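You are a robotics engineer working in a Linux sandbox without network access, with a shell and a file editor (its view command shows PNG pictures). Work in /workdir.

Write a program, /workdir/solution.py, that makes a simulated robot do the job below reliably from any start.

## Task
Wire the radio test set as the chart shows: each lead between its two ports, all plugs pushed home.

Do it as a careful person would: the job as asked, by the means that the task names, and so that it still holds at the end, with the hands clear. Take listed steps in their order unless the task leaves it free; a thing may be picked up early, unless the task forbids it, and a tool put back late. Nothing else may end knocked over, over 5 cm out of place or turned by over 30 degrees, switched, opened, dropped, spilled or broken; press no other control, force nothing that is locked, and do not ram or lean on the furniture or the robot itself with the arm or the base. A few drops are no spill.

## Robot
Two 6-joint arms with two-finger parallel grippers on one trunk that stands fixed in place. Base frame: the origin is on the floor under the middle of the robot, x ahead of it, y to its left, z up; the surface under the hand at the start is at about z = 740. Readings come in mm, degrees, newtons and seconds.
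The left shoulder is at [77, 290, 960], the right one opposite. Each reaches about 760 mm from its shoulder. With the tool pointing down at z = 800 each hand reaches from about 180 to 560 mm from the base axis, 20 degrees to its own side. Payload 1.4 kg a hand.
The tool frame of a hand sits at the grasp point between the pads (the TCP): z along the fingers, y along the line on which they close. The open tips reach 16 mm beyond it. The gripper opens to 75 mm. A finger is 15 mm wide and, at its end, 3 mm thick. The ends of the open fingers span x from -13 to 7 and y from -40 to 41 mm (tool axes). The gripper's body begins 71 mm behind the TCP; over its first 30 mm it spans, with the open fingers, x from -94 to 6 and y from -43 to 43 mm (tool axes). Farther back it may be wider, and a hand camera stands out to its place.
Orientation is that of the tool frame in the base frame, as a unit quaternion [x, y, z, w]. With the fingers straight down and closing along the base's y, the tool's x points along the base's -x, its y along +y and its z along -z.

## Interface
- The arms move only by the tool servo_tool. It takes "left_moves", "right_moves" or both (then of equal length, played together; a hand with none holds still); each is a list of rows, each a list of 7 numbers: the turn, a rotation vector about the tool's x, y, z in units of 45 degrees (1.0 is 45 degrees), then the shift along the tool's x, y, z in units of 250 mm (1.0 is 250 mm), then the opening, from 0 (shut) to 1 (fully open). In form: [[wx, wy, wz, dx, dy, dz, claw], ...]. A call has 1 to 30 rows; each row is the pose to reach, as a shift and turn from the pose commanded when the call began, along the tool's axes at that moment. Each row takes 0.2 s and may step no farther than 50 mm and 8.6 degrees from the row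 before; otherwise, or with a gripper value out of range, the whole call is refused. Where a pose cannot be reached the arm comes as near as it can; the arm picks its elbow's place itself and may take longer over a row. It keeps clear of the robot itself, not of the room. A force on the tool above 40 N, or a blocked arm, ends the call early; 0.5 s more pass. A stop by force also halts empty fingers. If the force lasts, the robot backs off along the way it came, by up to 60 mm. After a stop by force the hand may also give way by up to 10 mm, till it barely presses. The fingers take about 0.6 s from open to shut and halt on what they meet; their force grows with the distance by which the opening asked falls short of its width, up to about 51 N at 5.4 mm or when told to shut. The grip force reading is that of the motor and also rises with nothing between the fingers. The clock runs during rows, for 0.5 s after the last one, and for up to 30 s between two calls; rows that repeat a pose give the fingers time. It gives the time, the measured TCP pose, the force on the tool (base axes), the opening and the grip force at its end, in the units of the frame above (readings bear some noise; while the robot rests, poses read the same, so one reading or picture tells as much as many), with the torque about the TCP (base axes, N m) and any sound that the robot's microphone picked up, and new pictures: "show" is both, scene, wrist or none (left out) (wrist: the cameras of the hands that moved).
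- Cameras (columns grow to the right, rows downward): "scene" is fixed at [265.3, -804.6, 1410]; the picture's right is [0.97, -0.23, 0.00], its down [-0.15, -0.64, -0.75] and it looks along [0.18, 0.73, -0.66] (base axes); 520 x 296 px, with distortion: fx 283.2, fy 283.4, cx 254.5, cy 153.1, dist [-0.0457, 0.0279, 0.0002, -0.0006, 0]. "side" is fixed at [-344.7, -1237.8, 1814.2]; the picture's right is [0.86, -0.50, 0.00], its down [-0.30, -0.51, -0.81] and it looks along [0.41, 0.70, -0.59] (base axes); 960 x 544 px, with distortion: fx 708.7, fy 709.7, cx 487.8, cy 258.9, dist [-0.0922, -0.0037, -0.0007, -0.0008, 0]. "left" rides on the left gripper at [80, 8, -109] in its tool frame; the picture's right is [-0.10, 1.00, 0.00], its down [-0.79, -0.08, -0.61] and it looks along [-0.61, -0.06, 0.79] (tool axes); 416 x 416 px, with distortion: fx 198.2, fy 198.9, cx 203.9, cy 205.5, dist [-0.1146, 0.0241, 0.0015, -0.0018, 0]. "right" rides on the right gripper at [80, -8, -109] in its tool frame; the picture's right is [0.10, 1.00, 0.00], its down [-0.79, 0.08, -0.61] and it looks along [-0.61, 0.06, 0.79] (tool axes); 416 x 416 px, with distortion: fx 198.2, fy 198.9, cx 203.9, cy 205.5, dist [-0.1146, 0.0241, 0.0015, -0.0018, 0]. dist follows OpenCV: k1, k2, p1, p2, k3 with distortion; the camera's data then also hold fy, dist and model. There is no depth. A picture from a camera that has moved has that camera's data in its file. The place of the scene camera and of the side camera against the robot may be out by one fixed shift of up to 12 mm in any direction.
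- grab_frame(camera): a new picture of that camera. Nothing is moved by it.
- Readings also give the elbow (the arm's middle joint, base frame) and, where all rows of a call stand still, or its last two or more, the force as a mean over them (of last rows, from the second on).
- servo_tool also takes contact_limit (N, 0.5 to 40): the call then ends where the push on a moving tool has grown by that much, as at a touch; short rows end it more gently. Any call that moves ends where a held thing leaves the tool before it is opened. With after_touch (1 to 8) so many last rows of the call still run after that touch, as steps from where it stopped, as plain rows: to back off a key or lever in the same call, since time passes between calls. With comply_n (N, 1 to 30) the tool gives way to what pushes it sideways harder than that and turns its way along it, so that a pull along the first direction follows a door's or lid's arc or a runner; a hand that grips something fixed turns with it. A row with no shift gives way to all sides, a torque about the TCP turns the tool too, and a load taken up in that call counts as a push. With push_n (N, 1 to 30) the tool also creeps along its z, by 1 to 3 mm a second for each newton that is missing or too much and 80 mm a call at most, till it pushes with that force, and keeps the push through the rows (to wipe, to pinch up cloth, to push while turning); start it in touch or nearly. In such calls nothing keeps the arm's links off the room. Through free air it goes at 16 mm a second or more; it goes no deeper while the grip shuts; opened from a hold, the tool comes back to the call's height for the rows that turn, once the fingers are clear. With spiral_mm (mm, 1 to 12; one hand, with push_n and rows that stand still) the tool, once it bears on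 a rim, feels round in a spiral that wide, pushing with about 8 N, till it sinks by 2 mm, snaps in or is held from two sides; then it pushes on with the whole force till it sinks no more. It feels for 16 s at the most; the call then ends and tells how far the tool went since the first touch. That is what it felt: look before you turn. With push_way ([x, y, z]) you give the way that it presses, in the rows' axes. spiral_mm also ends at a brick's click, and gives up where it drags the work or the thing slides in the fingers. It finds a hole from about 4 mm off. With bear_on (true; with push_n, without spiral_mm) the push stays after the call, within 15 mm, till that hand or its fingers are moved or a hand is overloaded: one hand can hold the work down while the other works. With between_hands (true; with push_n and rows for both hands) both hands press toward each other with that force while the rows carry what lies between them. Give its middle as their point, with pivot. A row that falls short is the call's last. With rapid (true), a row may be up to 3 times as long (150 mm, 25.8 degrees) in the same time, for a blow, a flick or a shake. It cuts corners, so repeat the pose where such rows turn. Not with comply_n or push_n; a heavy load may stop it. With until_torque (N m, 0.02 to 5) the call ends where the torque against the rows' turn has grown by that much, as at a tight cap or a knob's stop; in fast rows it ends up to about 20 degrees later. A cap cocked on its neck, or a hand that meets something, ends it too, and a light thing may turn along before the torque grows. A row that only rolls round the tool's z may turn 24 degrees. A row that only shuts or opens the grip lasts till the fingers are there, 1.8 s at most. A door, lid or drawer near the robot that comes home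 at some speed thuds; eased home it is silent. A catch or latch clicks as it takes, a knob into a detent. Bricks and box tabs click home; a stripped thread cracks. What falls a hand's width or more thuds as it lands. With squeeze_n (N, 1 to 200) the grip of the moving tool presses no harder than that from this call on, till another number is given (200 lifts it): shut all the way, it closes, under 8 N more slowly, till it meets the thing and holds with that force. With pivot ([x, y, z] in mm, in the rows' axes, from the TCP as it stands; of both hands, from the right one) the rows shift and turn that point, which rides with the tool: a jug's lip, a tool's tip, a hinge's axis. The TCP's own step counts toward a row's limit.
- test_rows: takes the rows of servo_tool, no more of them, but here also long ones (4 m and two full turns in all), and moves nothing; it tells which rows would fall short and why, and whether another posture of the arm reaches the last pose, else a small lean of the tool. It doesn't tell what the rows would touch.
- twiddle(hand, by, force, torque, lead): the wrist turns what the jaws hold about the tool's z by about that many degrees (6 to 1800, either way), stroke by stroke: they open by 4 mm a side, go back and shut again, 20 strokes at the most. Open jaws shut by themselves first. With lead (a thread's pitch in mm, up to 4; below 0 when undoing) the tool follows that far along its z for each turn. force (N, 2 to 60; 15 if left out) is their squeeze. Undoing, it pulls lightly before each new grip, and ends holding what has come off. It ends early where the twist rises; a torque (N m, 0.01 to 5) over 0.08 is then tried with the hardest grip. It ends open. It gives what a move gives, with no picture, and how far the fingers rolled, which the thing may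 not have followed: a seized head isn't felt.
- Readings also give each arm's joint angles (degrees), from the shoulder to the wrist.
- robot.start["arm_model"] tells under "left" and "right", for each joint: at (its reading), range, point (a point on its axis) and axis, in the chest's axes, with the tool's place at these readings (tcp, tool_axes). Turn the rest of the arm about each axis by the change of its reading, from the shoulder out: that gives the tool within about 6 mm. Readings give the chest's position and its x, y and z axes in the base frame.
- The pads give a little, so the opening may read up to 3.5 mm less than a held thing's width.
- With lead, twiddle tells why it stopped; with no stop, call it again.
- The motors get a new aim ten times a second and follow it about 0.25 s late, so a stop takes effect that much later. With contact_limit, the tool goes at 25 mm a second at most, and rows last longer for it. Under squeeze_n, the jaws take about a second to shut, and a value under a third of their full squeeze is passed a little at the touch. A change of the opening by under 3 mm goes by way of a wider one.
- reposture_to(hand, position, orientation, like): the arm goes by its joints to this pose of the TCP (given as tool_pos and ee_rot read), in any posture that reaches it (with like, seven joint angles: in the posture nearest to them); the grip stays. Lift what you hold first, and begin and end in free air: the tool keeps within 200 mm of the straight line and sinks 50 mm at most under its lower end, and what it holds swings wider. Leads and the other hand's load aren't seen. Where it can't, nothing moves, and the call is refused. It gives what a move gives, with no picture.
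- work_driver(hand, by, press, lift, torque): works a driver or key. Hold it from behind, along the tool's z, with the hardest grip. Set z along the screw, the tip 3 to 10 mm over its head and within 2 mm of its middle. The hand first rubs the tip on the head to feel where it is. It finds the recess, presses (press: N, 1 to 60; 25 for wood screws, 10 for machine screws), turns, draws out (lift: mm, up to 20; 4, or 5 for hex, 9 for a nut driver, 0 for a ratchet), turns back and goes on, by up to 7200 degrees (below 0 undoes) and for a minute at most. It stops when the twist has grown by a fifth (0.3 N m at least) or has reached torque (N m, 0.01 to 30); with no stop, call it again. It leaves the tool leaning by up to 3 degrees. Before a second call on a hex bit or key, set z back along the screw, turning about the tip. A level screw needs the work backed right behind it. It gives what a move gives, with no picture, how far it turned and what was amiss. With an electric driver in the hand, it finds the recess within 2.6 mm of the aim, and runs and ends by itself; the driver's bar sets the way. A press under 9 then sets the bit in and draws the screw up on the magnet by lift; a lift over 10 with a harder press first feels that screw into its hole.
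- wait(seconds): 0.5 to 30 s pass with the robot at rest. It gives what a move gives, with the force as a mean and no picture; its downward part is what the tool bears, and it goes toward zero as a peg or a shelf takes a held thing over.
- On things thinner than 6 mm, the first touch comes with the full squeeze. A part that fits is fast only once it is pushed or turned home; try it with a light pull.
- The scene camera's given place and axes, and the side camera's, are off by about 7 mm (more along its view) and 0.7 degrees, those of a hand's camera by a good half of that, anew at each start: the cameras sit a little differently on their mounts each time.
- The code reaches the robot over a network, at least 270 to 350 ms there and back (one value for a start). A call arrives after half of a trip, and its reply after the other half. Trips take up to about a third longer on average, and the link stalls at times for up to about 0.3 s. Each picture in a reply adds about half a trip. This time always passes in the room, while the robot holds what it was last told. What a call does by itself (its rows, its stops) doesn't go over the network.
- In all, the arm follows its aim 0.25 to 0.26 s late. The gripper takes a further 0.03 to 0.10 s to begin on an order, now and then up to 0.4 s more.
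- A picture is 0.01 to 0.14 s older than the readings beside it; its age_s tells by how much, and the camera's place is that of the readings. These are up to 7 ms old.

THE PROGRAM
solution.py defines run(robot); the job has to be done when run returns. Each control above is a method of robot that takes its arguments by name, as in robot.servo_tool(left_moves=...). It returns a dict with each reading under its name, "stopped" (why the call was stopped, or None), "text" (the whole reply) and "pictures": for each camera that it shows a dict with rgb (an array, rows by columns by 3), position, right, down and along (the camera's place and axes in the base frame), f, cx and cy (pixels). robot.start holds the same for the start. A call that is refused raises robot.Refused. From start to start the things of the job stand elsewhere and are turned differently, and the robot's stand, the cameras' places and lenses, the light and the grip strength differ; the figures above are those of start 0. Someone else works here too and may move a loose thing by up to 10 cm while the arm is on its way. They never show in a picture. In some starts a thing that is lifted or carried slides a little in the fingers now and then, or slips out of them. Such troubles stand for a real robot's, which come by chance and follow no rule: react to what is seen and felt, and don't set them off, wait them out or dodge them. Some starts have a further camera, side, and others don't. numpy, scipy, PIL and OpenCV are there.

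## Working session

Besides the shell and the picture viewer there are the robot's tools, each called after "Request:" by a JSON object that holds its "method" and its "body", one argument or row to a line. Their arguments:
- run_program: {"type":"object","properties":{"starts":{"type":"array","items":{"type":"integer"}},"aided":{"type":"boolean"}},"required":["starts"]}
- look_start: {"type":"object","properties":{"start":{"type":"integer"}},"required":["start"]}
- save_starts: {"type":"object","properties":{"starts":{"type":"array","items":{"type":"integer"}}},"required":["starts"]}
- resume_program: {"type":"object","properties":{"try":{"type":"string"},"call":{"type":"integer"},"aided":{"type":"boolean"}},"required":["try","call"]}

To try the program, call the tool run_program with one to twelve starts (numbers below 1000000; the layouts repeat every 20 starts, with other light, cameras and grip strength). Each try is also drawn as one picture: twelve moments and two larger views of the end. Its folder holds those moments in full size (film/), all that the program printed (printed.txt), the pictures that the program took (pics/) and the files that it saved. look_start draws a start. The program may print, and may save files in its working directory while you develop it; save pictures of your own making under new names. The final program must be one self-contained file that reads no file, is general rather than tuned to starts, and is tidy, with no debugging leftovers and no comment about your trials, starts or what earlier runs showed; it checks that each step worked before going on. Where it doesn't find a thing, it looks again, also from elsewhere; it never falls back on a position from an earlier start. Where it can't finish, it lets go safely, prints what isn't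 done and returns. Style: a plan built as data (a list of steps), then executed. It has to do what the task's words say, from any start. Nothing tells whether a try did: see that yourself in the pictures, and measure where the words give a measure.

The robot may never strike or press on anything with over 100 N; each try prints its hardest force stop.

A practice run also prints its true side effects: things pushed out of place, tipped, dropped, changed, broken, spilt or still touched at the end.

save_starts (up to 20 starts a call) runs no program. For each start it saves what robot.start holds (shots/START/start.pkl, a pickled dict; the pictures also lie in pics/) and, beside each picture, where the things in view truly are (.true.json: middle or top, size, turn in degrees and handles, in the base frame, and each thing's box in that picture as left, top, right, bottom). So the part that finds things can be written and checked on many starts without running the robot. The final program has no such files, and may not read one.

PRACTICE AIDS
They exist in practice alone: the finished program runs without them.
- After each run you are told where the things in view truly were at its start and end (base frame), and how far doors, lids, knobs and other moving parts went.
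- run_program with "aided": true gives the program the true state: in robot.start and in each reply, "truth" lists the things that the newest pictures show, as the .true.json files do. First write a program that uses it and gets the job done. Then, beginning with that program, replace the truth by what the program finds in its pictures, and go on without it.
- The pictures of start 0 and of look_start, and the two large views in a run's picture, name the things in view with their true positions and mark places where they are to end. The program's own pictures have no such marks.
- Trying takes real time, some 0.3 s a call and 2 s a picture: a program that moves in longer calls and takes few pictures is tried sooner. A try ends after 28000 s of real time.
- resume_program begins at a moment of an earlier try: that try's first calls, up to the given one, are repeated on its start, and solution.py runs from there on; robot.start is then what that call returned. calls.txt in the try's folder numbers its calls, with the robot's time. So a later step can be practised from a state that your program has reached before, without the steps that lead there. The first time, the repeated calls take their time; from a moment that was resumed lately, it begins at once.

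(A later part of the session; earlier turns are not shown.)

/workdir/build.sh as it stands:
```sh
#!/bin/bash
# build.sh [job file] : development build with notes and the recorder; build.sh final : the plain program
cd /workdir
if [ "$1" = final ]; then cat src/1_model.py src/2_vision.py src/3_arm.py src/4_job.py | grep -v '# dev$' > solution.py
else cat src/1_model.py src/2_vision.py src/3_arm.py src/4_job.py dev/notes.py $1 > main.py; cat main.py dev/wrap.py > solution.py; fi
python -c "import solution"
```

```bash
cd /workdir && cat src/4_job.py; cat dev/notes.py dev/wrap.py dev/replay.py
```

```text
# ------------------------------------------------------------------ ways to take a plug

WORK_LEAN = 48.0    # with this lean the camera clears the mat and the fingers clear a unit's face
WORK = hand_pose((-14, 0, 9.6), 0, WORK_LEAN)   # the hand on a plug that it is to plug in
FINGER_SIDE = np.array([(x, 0, z) for z in range(16, -20, -1) for x in np.linspace(-6 - .75 * (16 - z), 6, 12)])
IN_REACH = 8.0      # degrees that the joints must keep from their limits


@dataclass(frozen=True)
class Grip:
    name: tuple
    hand: np.ndarray    # the hand's pose in the plug's frame
    width: float        # of what it takes
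    raised: bool        # whether the fingertips stay above the cables on the mat
    cost: float

    @property
    def final(self):
        return self.name == ("work",)


def grips(around):
    """The ways to take a plug, each with a cost for its awkwardness and for what is in the fingers' way."""
    to_plug = inverse(around.plug)
    spots = [(f"body {x}", pose((x, 0, 0)), 16, abs(x)) for x in (0, 7, -7)] + [("boot", pose((-18, 0, 0)), 7, 25)]
    for k, frame in enumerate(around.cable[1:]):
        frame = to_plug @ frame
        spots.append((f"cable {k}", pose((*frame[:2, 3], 0), heading(frame)), 4.5, 35 + 6 * k))
    ways = [(("work",), pose((-2, 0, 0)), WORK_LEAN, 16, 0, 0)]
    ways += [((name, lean, turn, rise), frame @ pose(yaw=turn), lean, width, rise,
              40 + cost + abs(lean - 15) / 3 + turn / 9 + 5 * rise)
             for name, frame, width, cost in spots for lean in (4, 18, 33, 48) for turn in (0, 180)
             for rise in ((0, 5) if width == 16 and lean == 4 else (0,))]
    found = []
    for name, frame, lean, width, rise, cost in ways:
        hand = hand_pose(lean=lean) @ pose((0, 0, -16))
        side = carry(hand, FINGER_SIDE)
        height = side[:, 2] - side[:, 2].min() + rise
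        for things, top, level, weight in ((around.low, 5, 2.5, 3), (around.high, 20, 12, 3)):
            if (height < top).any():
                xs = side[height < top, 0]
                cost += weight * around.area(things, around.plug @ frame, xs.min() - 2.5, xs.max() + 2.5, width + 18, level)
        hand = shifted(frame @ hand, (0, 0, MAT_Z + 1.4 + rise - PLUG_Z - side[:, 2].min()))
        found.append(Grip(name, hand, width, rise > 0, cost))
    return found


def level(plug):
    return pose((*plug[:2, 3], PLUG_Z), heading(plug))


# ------------------------------------------------------------------ the work

AIMS = ((0, 5), (0, 6), (2.2, 6), (-2.2, 6), (0, 10), (4, 7), (-4, 7))  # to the left of and above a port
PUSHES = (14, 22)   # newtons


class Job:
    def __init__(self, robot):
        self.scene = Scene()
        self.arms = {side: Arm(robot, side, self.scene) for side in ("left", "right")}
        self.parked = set()
        self.loose = {colour: [] for colour in CHART}   # where loose plugs were last seen
        self.crowding = {colour: 0.0 for colour in CHART}

    # -- getting about

    def clearance(self, hand):
        return self.scene.clearance(carry(hand, HAND))

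    def can_go(self, arm, hand, clearance=8.0):
        return self.clearance(hand) > clearance and arm.margin(hand) > IN_REACH

    def arms_for(self, y):
        """The arms, the nearer first; the one at work is preferred."""
        return sorted(self.arms.values(),
                      key=lambda arm: abs(arm.points[0, 1] - y) + 120 * (arm.side in self.parked))

    def travel(self, arm, goal, **options):
        """Move the empty hand, over the units if need be and with the other arm out of the way."""
        for other in self.arms:
            if other != arm.side:
                self.park(other)
        self.parked.discard(arm.side)
        return arm.move(*self.route(arm.tool, goal), **options)

    def route(self, start, goal):
        needed = min(12, self.clearance(start) - 1, self.clearance(goal) - 1)
        for lift in (None, 0, 30, 70, 120):
            way = [start, goal]
            if lift is not None:
                z = max(start[2, 3], goal[2, 3]) + lift
                way[1:1] = [shifted(end, (-.3 * (z - end[2, 3]), 0, z - end[2, 3])) for end in way if z > end[2, 3]]
            if all(self.clearance(hand) > needed for a, b in zip(way, way[1:]) for hand in line(a, b, 12)):
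                break
        return way[1:]

    def park(self, side):
        if side not in self.parked:
            arm = self.arms[side]
            arm.move(*self.route(arm.tool, hand_pose((310, np.sign(arm.points[0, 1]) * 470, 960), 0, 10)), rest=0)
            self.parked.add(side)

    def look_down(self, spot, arms=None):
        """A view from above of a spot on the mat, or None if no hand gets there."""
        for back, z, lean in ((5, 825, 5), (5, 890, 5), (40, 840, 15), (50, 890, 15), (100, 860, 30), (-50, 890, 0)):
            hand = hand_pose((spot[0] - back, spot[1], z), 0, lean)
            for arm in arms or self.arms_for(spot[1]):
                if arm.placed and self.can_go(arm, hand):
                    self.travel(arm, hand, show="wrist")
                    return arm.look()
        return None

    # -- finding things

    def survey(self, side):
        """Find the units, and from them and its own fingers where this hand truly is."""
        arm, scene, out = self.arms[side], self.scene, 1 if side == "left" else -1
        views = []
        for x, y, z, yaw in ((370, 170, 850, 0), (370, 350, 850, -15), (370, 10, 850, 10),
                             (350, 90, 880, 0), (380, 260, 830, -25), (350, 430, 880, 0)):
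            if len(views) >= 3 and arm.placed and ("analyser" if out > 0 else "chamber") in scene.found:
                break
            self.travel(arm, hand_pose((x, out * y - 20, z), out * yaw, 40), rest=3, show="wrist")
            views.append(arm.picture())
            if len(views) == 3:
                arm.tool_in_camera = find_tool(views, arm.tool_in_camera, arm.opening)
            for view in views if len(views) >= 3 else []:
                if view.hand is None or len(view.agreeing) < 2:
                    arm.predict(view)
                    for name in UNITS:
                        if not arm.placed or name not in scene.found:
                            scene.search(view, name, not scene.found)
                    if arm.placed:
                        scene.learn(view, (7, 4))
        arm.claw = JAW
        note(arm, "survey", side, [len(view.agreeing) for view in views], scene.found, scene.state[-9:])  # dev

    def take_stock(self, side):
        """Note the loose plugs on one side of the bench, and how hemmed in they are."""
        arm, out = self.arms[side], 1 if side == "left" else -1
        if not arm.placed:
            return
        for y in (85, 320):
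            x, y, _ = carry(self.scene.expected("switch"), (-120, out * y, 0))
            self.travel(arm, hand_pose((x, y, 880), 0, 10), show="wrist")
            view = arm.look()
            for colour in CHART:
                for plug in self.sightings(view, colour):
                    if all(gap(plug, other) > 25 for other in self.loose[colour]):
                        self.loose[colour].append(plug)
                        self.crowding[colour] += grips(Surroundings(view, colour, plug))[0].cost
        note(arm, "stock", {c: [brief(p) for p in self.loose[c]] + [round(self.crowding[c])] for c in CHART})  # dev

    def sightings(self, view, colour, least=.55):
        """The loose plugs of a lead in a view, the surest first."""
        ports = [port for port in CHART[colour] if port in self.scene.plugged]
        seated = [view.project(carry(self.scene.port(port), (-15, 0, 0))) for port in ports]
        found = sorted(find_plugs(view, colour, self.scene.on_mat), key=lambda each: -each[1])
        view.fits = [round(fit, 2) for _, fit in found]  # dev
        return [level(plug) for plug, fit in found if fit > least
                and all(np.linalg.norm(view.project(plug[:3, 3]) - pixel) > 10 for pixel in seated)][:2 - len(ports)]

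    def pick_out(self, colour, port):
        """Of a lead's loose plugs, the one that goes to this port without crossing the cable."""
        outer = max if port == CHART[colour][0] else min
        return outer(self.loose[colour], key=lambda plug: plug[1, 3], default=None)

    def locate(self, colour, port):
        """Find the plug for a port and what lies about it, searching the mat if it is not where it was."""
        row = self.scene.expected("switch")
        middle = np.mean([self.scene.port(end)[:3, 3] for end in CHART[colour]], axis=0) - (100, 0, 0)
        search = sorted((carry(row, (x, y, 0)) for x in (-70, -200) for y in range(-480, 481, 160)),
                        key=lambda spot: np.linalg.norm(spot - middle))
        count = sum(end not in self.scene.plugged for end in CHART[colour])
        for tries in range(len(search)):
            plug = self.pick_out(colour, port)
            spot = search.pop(0) if plug is None else plug[:3, 3]
            view = self.look_down(spot)
            if view is None:
                self.loose[colour] = []
                continue
            seen = self.sightings(view, colour, .5 if tries < 2 else .38)
            unseen = [old for old in self.loose[colour]
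                      if np.linalg.norm(old[:2, 3] - spot[:2]) > 130 and all(gap(old, new) > 45 for new in seen)]
            self.loose[colour] = (seen + unseen)[:count]
            plug = self.pick_out(colour, port)
            note(view.arm, "locate", len(view.agreeing), view.fits, [brief(p) for p in self.loose[colour]])  # dev
            if any(plug is new for new in seen) and (np.linalg.norm(plug[:2, 3] - spot[:2]) < 70 or tries > 2):
                return Surroundings(view, colour, plug)
        return None

    # -- taking a plug and laying it down

    def arms_at(self, colour, port):
        """The arms that can plug into a port."""
        seat = self.scene.port(port) @ pose((-SHAPES[colour].shoulder, 0, 0))
        return [arm for arm in self.arms_for(seat[1, 3]) if arm.placed
                and min(arm.margin(seat @ pose((x, 0, 0), 0, tilt) @ WORK) for x, tilt in ((8, 0), (-30, 9))) > IN_REACH + 6]

    def choose_grip(self, around, colour, port, tried):
        """The best arm and grip, with the place to move the plug to if it can't be plugged in at once."""
        plugging = self.arms_at(colour, port)
        for grip in sorted(grips(around), key=lambda grip: grip.cost + 60 * tried.count(grip.name)):
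            hand = around.plug @ grip.hand
            for arm in plugging if grip.final else self.arms_for(hand[1, 3]):
                if arm.placed and self.can_go(arm, hand, 3) and self.can_go(arm, self.hover(hand), 3):
                    place = None if grip.final else self.clear_place(around, colour, port, arm, grip, plugging)
                    if grip.final or place is not None:
                        return arm, grip, place
        return None, None, None

    def clear_place(self, around, colour, port, arm, grip, plugging):
        """Where near by a plug would lie free and handy for plugging in."""
        plug, target = around.plug, self.scene.port(port)
        tether = [self.scene.port(end) for end in CHART[colour] if end in self.scene.plugged]
        turn = (heading(target) - heading(plug) + 180) % 360 - 180
        places = []
        for shift in grid(6) * 18:
            for share in (1, .5):
                place = pose(plug[:3, 3] + (*shift, 0), heading(plug) + share * turn)
                if self.scene.room(place[None, :3, 3])[0] < 60 or place[0, 3] < 280 or \
                        any(gap(place, end) > max(265, gap(plug, end)) for end in tether):
                    continue
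                cost = around.area(around.foreign, place, -38, 30, 46, 4) + .5 * np.linalg.norm(shift) + \
                    .15 * gap(place, target) + abs(turn) * (1 - share) / 2
                places.append((cost, place))
        checked = []
        for cost, place in sorted(places, key=lambda each: each[0])[:60]:
            way = line(plug, place, 15, 20)
            if min(self.scene.clearance(np.vstack([carry(each @ grip.hand, HAND), carry(each, (27, 0, 0))]))
                   for each in way) < 2 or arm.margin(place @ grip.hand) < IN_REACH:
                continue
            cost += np.mean([around.area(around.high, each, -20, 25, 30, 10) for each in way])
            cost += 300 * (not any(self.can_go(other, place @ WORK, 5) for other in plugging))
            checked.append((cost, place))
            if len(checked) > 12 and min(cost for cost, _ in checked) < 300:
                break
        return min(checked, key=lambda each: each[0], default=(0, None))[1]

    @staticmethod
    def hover(hand):
        return shifted(hand @ pose((0, 0, -8)), (0, 0, 28))

    def take(self, arm, colour, plug, grip):
        """Close the fingers on a plug. Gives its pose in the tool's frame, or None with the hand clear."""
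        arm.claw = grip.width + 10
        self.travel(arm, self.hover(plug @ grip.hand), show="wrist")
        view = arm.look()
        seen, fit = fit_plug(view, colour, plug, ON_MAT, 10)
        note(arm, "hover", len(view.agreeing), round(fit, 2), rel(plug, seen))  # dev
        if fit < .3:
            return None
        if fit > .45:
            plug = level(seen)
        goal = plug @ grip.hand
        arm.move(shifted(goal, (0, 0, 15)), pace=12)
        arm.settle(shifted(goal, (0, 0, 15)), (0, 0, 16), (3, 1.5, 4), 2)
        for depth in (0, 0, 0) if grip.raised else (-.5, -1.5, -2.5):
            arm.move(shifted(goal, (0, 0, depth)), pace=5, touch=True)
            miss = arm.miss(goal, (0, 0, 16))
            note(arm, "down", miss)  # dev
            if (np.abs(miss) < (3.5, 2.5, 1.2)).all() or arm.force[2] > 9:
                break
        if miss[2] < 3:
            arm.grip(0)
            note(arm, "shut", arm.opening)  # dev
            if grip.width - 5 < arm.opening < grip.width + .8 and arm.opening > .8:
                along, _, up = arm.miss(goal, (0, 0, 16))
                return inverse(grip.hand) @ pose((-along, 0, -up))
        self.let_go(arm, grip.width + 10)
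        return None

    def let_go(self, arm, opening=JAW):
        arm.grip(opening)
        arm.move(shifted(arm.tool @ pose((0, 0, -25)), (0, 0, 22)), pace=14, rest=0)

    def lay_down(self, arm, hand, lift, opening=JAW):
        """Carry what is held to where the hand has this pose, and leave it there."""
        arm.move(shifted(arm.tool, (0, 0, lift)), shifted(hand, (0, 0, 7)), shifted(hand, (0, 0, 1)), pace=10, touch=True)
        self.let_go(arm, opening)

    # -- plugging in

    def in_hand(self, view, colour, held):
        """The plug's pose in the tool's frame as a picture shows it."""
        tool = view.pose @ view.arm.tool_in_camera
        roll = 30 if SHAPES[colour] is HEX and view.opening < 13.4 else 0
        plug, fit = fit_plug(view, colour, tool @ held @ pose(roll=roll), (2, .7, 2.5, 3, 1.5, 1), 5, True)
        along, _, up, _, pitch, _ = twist_of(inverse(tool @ held) @ plug @ pose(roll=-roll))
        note(view.arm, "in hand", round(fit, 2), rel(inverse(WORK), held), rel(tool @ held, plug))  # dev
        return held @ nudge((along, 0, up, 0, pitch, 0)) if fit > .4 else held

    def plug_in(self, arm, colour, port, held):
        """Bring the held plug to its port, feel for the hole and push it home."""
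        shape = SHAPES[colour]

        def goal(depth, left=0.0, up=0.0, tilt=shape.tilt):
            """The hand's pose with the plug's tip so far inside the port."""
            return self.scene.port(port) @ pose((depth, left, up), 0, tilt) @ pose((-shape.tip, 0, 0)) @ inverse(held)

        def tip():
            return carry(inverse(self.scene.port(port)) @ arm.tool @ held, (shape.tip, 0, 0))

        back = np.clip(50 - self.scene.room(arm.tool[None, :3, 3])[0], 0, 15) + 15 * (tip()[0] > -35)
        lifted = shifted(arm.tool @ held @ pose((-back, 0, 0)) @ inverse(held), (0, 0, 12))
        high = shifted(lifted, (-back / 2, 0, max(0, MAT_Z + 62 - lifted[2, 3])))
        arm.move(lifted, high, *self.route(high, goal(-32, 0, 22)), goal(-13, 0, 5), pace=22, show="wrist")
        for left, up in AIMS:
            if arm.opening < 9:
                return False
            view = arm.look()
            held = self.in_hand(view, colour, held)
            note(arm, "standoff", view.agreeing.count(port[0]), tip())  # dev
            arm.move(goal(-4, left, up), pace=4)
            arm.settle(goal(-4, left, up), carry(held, (shape.tip, 0, 0)), (3, .8, 2), 2)
            note(arm, "ready", tip())  # dev
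            if self.feel_for_port(arm, lambda depth: goal(depth, left, up), tip, up) and \
                    self.push_home(arm, lambda depth, tilt: goal(depth, *tip()[1:] / 2, tilt), shape, port):
                return True
            _, left, up = tip()
            arm.move(goal(-6, left, up), goal(-13, 0, 5), pace=4, show="wrist")
        return False

    @staticmethod
    def feel_for_port(arm, goal, tip, up):
        """Press the tip on the face above the port: the soft wrist lets it slide down till the hole takes it."""
        depths = np.arange(-3, 8.1 + up, 1.5)
        arm.follow([goal(depth) for depth in depths], touch=True)
        note(arm, "probe", tip())  # dev
        if tip()[2] > -2.6:
            return True
        before = tip()[2]
        arm.follow([goal(depths[-1] + more) for more in (2, 4, 6)], touch=True)
        note(arm, "probe", tip())  # dev
        return before - tip()[2] < 1.8

    def push_home(self, arm, goal, shape, port):
        """Level the plug and push till it is heard to snap in."""
        way = (self.scene.port(port) @ pose(pitch=-22))[:3, 0]
        home = shape.tip - shape.shoulder
        for force in PUSHES:
            start, tilt = gap(arm.tool, goal(home, 0)), shape.tilt * (force == PUSHES[0])
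            goals = [goal(home, tilt * share) for share in (.7, .35, 0)] + [goal(home + 3, 0)] * 9 + [goal(home, 0)] * 3
            shares = (0, .1, .2, .4, .6, .8, 1, 1, 1, 1, .7, .4, .1, 0, 0)
            arm.follow(goals, pushes=[way * force * share for share in shares], touch=True, rest=1)
            note(arm, "push", arm.heard, round(start, 1), rel(goal(home, 0), arm.tool))  # dev
            self.scene.loosen(port[0], .3)
            if "snap" in arm.heard:
                return True
            if arm.opening < 9 or gap(arm.tool, goal(home, 0)) > 8:
                break
        return False

    def connect(self, colour, port):
        """Get one plug of a lead into its port."""
        tried = []
        while port not in self.scene.plugged and len(tried) < 8:
            around = self.locate(colour, port)
            if around is None:
                return
            arm, grip, place = self.choose_grip(around, colour, port, tried)
            if grip is None:
                return
            note(arm, "grip", arm.side, grip.name, round(grip.cost), "work", round(grips(around)[0].cost), around.covered, place is not None and brief(place))  # dev
            tried.append(grip.name)
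            held = self.take(arm, colour, around.plug, grip)
            if held is None:
                continue
            self.loose[colour] = [plug for plug in self.loose[colour] if plug is not around.plug]
            if grip.final and self.plug_in(arm, colour, port, held):
                self.scene.plugged.add(port)
                self.let_go(arm)
                return
            if place is None:
                place = level(self.scene.port(port) @ pose((-75, 0, 0)))
            if arm.opening > .8:
                self.lay_down(arm, place @ inverse(held), 0 if grip.final else 7, grip.width + 10)
            else:
                place = level(arm.tool)
                self.let_go(arm)
            self.loose[colour].append(place)

    # -- the plan

    def wiring_steps(self):
        """The leads that lie free come first, and of those the ones farthest from the units."""
        def urgency(colour):
            room = self.scene.room(np.array([plug[:3, 3] for plug in self.loose[colour]] or [(0, 0, 0)])).mean()
            middle = np.mean([self.scene.port(port)[1, 3] for port in CHART[colour]]) - self.scene.face("switch")[1, 3]
            return self.crowding[colour] > 45, middle < 0, -room

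        steps = []
        for colour in sorted(CHART, key=urgency):
            ports = CHART[colour]
            if len(self.loose[colour]) == 2:
                outward = [sign * (self.scene.port(port)[1, 3] - self.pick_out(colour, port)[1, 3])
                           for sign, port in zip((1, -1), ports)]
                first = np.argmin(outward) if min(outward) > -40 else np.argmax(outward)
                ports = ports[first], ports[1 - first]
            steps += [("connect", colour, port) for port in ports]
        return steps

    def inspect(self):
        for y in (320, 78, -78, -320):
            view = self.look_down(carry(self.scene.face("switch"), (-42, y, 0)))
            for colour, ports in CHART.items():
                for port in ports:
                    seat = self.scene.port(port) @ pose((-SHAPES[colour].shoulder, 0, 0))
                    if abs(seat[1, 3] - view.pose[1, 3]) < 80:
                        plug, fit = max((fit_plug(view, colour, seat @ pose(roll=r), (5, .7, .7, 10, 2, 2), 4) for r in (0, 30)), key=lambda e: e[1])
                        note(view.arm, "seat", colour, port, round(fit, 2), rel(seat, plug))  # dev


def run(robot):
    job = Job(robot)
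    for action, *details in [("survey", "left"), ("take_stock", "left"), ("survey", "right"), ("take_stock", "right")]:
        getattr(job, action)(*details)
    for action, *details in job.wiring_steps() + [("inspect",), ("park", "left"), ("park", "right")]:
        note(None, "==", action, *details)  # dev
        getattr(job, action)(*details)
    print("not plugged:", [port for ports in CHART.values() for port in ports if port not in job.scene.plugged], job.scene.popped)

# ---- development only: notes
np.set_printoptions(precision=1, suppress=True, linewidth=250, legacy="1.25")
NOTES = []
def rel(a, b):
    t = twist_of(inverse(a) @ b); return np.r_[t[:3], np.degrees(t[3:])]
def brief(p):
    return (round(p[0, 3]), round(p[1, 3]), round(heading(p)))
def note(arm, *what):
    text = " ".join(map(str, what))
    if arm is not None:
        r = arm.reply
        near = [(x['name'][:3], *map(int, x['centre']), int(x['yaw'] + 90), x.get('tilt')) for x in r.get('truth', []) if 'plug' in x['name']
                and np.linalg.norm(np.array(x['centre']) - arm.tool[:3, 3]) < 45]
        text = f"{getattr(arm.robot, 'count', lambda: 0)()} {r['clock']:.0f}s {arm.side[0]} {text} f{arm.force.round()} {(r.get('stopped') or '')[:70]} {near or ''}"
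    NOTES.append(" ".join(text.split()).replace("[ ", "["))
    if SHOW: print(NOTES[-1])
    else:
        with open("notes.txt", "a") as f: f.write(NOTES[-1] + "\n")
SHOW = False


# ---- development only: record every call
import pickle as _pickle, time as _time
_run = run
class _Recorder:
    def __init__(s, robot):
        s.robot, s.start, s.Refused, s.log = robot, robot.start, robot.Refused, []
    def count(s): return len(s.log)
    def __getattr__(s, name):
        def call(**kw):
            t=_time.time()
            try: r = getattr(s.robot, name)(**kw)
            except s.Refused as e:
                s.log.append((name, kw, ('refused', str(e)),0)); raise
            s.log.append((name, kw, r,_time.time()-t)); return r
        return call
def run(robot):
    rec = _Recorder(robot); t=_time.time()
    try: open('main.py','w').write(open('solution.py').read().split('# ---- development only: '+'record')[0])
    except Exception as e: print(e)
    try: _run(rec)
    finally:
        _pickle.dump((dict(robot.start), rec.log), open('log.pkl', 'wb'))
        print('calls',len(rec.log),'pics',sum(len(e[2].get('pictures',())) for e in rec.log if isinstance(e[2],dict)),'real',round(_time.time()-t),'in calls',round(sum(e[3] for e in rec.log)))
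"""replay a recorded try with a given build; hooks may be set by the caller"""
import pickle,sys,numpy as np
class End(BaseException): pass
class Replay:
    class Refused(Exception): pass
    def __init__(s,run,strict=False):
        s.start,s.log=pickle.load(open(f'/workdir/runs/{run}/log.pkl','rb')); s.k=0; s.strict=strict; s.last=s.start
    def count(s): return s.k
    def __getattr__(s,name):
        def call(**kw):
            if s.k>=len(s.log): raise End('log ended')
            n,k,r,_=s.log[s.k]; s.k+=1
            if n!=name or set(k)!=set(kw): raise End(f'diverged at call {s.k}: {name} {list(kw)} vs {n} {list(k)}')
            if isinstance(r,tuple): raise s.Refused(r[1])
            s.last=r; return r
        return call
def load(path):
    import types
    m=types.ModuleType('main'); sys.modules['main']=m; exec(compile(open(path).read(),path,'exec'),m.__dict__); m.SHOW=True; return m
def states(run,calls=None,quiet=True,src=None):
    """replay; snapshots of scene and arms just before the call after each given one; all views"""
    import copy,io,contextlib
    m=load(src or f'/workdir/runs/{run}/main.py'); rb=Replay(run); arms={}; out={}; views={}
    init=m.Arm.__init__
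    def new(s,*a): init(s,*a); arms[s.side]=s
    m.Arm.__init__=new
    vinit=m.View.__init__
    def vnew(s,*a,**k): vinit(s,*a,**k); views[rb.k]=s
    m.View.__init__=vnew
    def snap():
        sc=arms['left'].scene
        return copy.deepcopy(dict(scene={k:v for k,v in sc.__dict__.items()},**{k:{a:b for a,b in v.__dict__.items() if a not in('robot','scene','reply')} for k,v in arms.items()}))
    class Spy:
        start=rb.start; Refused=rb.Refused; count=rb.count
        def __getattr__(s,name):
            def call(**kw):
                if calls is None or rb.k in calls: out[rb.k]=snap()
                if calls and rb.k>=max(calls): raise End('done')
                return getattr(rb,name)(**kw)
            return call
    with contextlib.redirect_stdout(io.StringIO() if quiet else sys.stdout):
        try: m.run(Spy())
        except End as e: why=str(e)
        else: why='ran'
    print('replay:',why)
    return m,rb,arms,out,views
```

```bash
cd /workdir && ./build.sh
```

```text
(no output)
```

Request:
{"method": "run_program", "body": {
  "starts": [0,2],
  "aided": true
}}

```text
start 0: the program ran to its end; ended at 973 s after 356 calls; force stops 0; side effects: none; picture: runs/013_start0/film.png
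truly, at the start (base frame, mm): yellow lead middle [325.0, 143.0, 743.0]; yellow plug middle [438.0, 184.0, 747.0], turned -91.0 degrees; yellow plug middle [436.0, 98.0, 747.0], turned -91.0 degrees; red lead middle [289.0, 27.0, 743.0]; red plug middle [402.0, 60.0, 747.0], turned -96.0 degrees; red plug middle [394.0, -26.0, 747.0], turned -96.0 degrees; blue lead middle [265.0, 261.0, 743.0]; blue plug middle [381.0, 282.0, 747.0], turned -101.0 degrees; blue plug middle [364.0, 197.0, 747.0], turned -101.0 degrees; orange lead middle [299.0, -471.0, 743.0]; orange plug middle [369.0, -376.0, 747.0], turned -58.0 degrees; orange plug middle [415.0, -450.0, 747.0], turned -58.0 degrees; white lead middle [312.0, -217.0, 743.0]; white plug middle [417.0, -164.0, 747.0], turned -85.0 degrees; white plug middle [425.0, -250.0, 747.0], turned -85.0 degrees; black lead middle [374.0, -224.0, 744.0]
truly, at the end (base frame, mm): yellow lead middle [376.0, 68.0, 759.0]; yellow plug middle [328.0, 213.0, 747.0], turned -9.0 degrees; yellow plug middle [467.0, 99.0, 770.0], turned -88.0 degrees; red lead middle [371.0, 165.0, 753.0]; red plug middle [464.0, 289.0, 770.0], turned -86.0 degrees; red plug middle [464.0, 48.0, 769.0], turned -90.0 degrees; blue lead middle [340.0, 79.0, 752.0]; blue plug middle [409.0, 213.0, 747.0], turned -67.0 degrees; blue plug middle [465.0, -4.0, 769.0], turned -93.0 degrees; orange lead middle [372.0, -177.0, 754.0]; orange plug middle [465.0, -56.0, 770.0], turned -89.0 degrees; orange plug middle [465.0, -295.0, 770.0], turned -90.0 degrees; white lead middle [374.0, -237.0, 754.0]; white plug middle [465.0, -108.0, 770.0], turned -89.0 degrees; white plug middle [465.0, -350.0, 770.0], turned -90.0 degrees; black lead middle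 [374.0, -273.0, 755.0]
not plugged: [('analyser', 'RX')] True
calls 356 pics 97 real 1600 in calls 1541

start 2: the program ran to its end; ended at 1135 s after 433 calls; force stops 0; side effects: none; picture: runs/013_start2/film.png
truly, at the start (base frame, mm): yellow lead middle [280.0, 24.0, 743.0]; yellow plug middle [396.0, 56.0, 747.0], turned -95.0 degrees; yellow plug middle [388.0, -29.0, 747.0], turned -95.0 degrees; red lead middle [314.0, -200.0, 744.0]; red plug middle [424.0, -160.0, 747.0], turned -91.0 degrees; red plug middle [423.0, -247.0, 747.0], turned -95.0 degrees; blue lead middle [392.0, 234.0, 743.0]; blue plug middle [497.0, 287.0, 747.0], turned -85.0 degrees; blue plug middle [505.0, 201.0, 747.0], turned -85.0 degrees; orange lead middle [250.0, -413.0, 744.0]; orange plug middle [367.0, -405.0, 747.0], turned -107.0 degrees; orange plug middle [341.0, -487.0, 747.0], turned -107.0 degrees; white lead middle [356.0, -253.0, 743.0]; white plug middle [465.0, -208.0, 747.0], turned -89.0 degrees; white plug middle [466.0, -294.0, 747.0], turned -89.0 degrees; black lead middle [323.0, -395.0, 746.0]
truly, at the end (base frame, mm): yellow lead middle [375.0, -29.0, 748.0]; yellow plug middle [422.0, 91.0, 747.0], turned -45.0 degrees; yellow plug middle [517.0, -50.0, 770.0], turned -90.0 degrees; red lead middle [422.0, 19.0, 757.0]; red plug middle [515.0, 140.0, 770.0], turned -89.0 degrees; red plug middle [515.0, -102.0, 771.0], turned -90.0 degrees; blue lead middle [421.0, -36.0, 758.0]; blue plug middle [515.0, 85.0, 770.0], turned -89.0 degrees; blue plug middle [515.0, -154.0, 770.0], turned -90.0 degrees; orange lead middle [387.0, -289.0, 750.0]; orange plug middle [515.0, -206.0, 770.0], turned -92.0 degrees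; orange plug middle [414.0, -458.0, 747.0], turned -164.0 degrees; white lead middle [425.0, -374.0, 758.0]; white plug middle [515.0, -258.0, 770.0], turned -90.0 degrees; white plug middle [515.0, -500.0, 770.0], turned -91.0 degrees; black lead middle [432.0, -421.0, 761.0]
not plugged: [('analyser', 'LAN'), ('chamber', 'MAIN')] False
calls 433 pics 106 real 1599 in calls 1539
```

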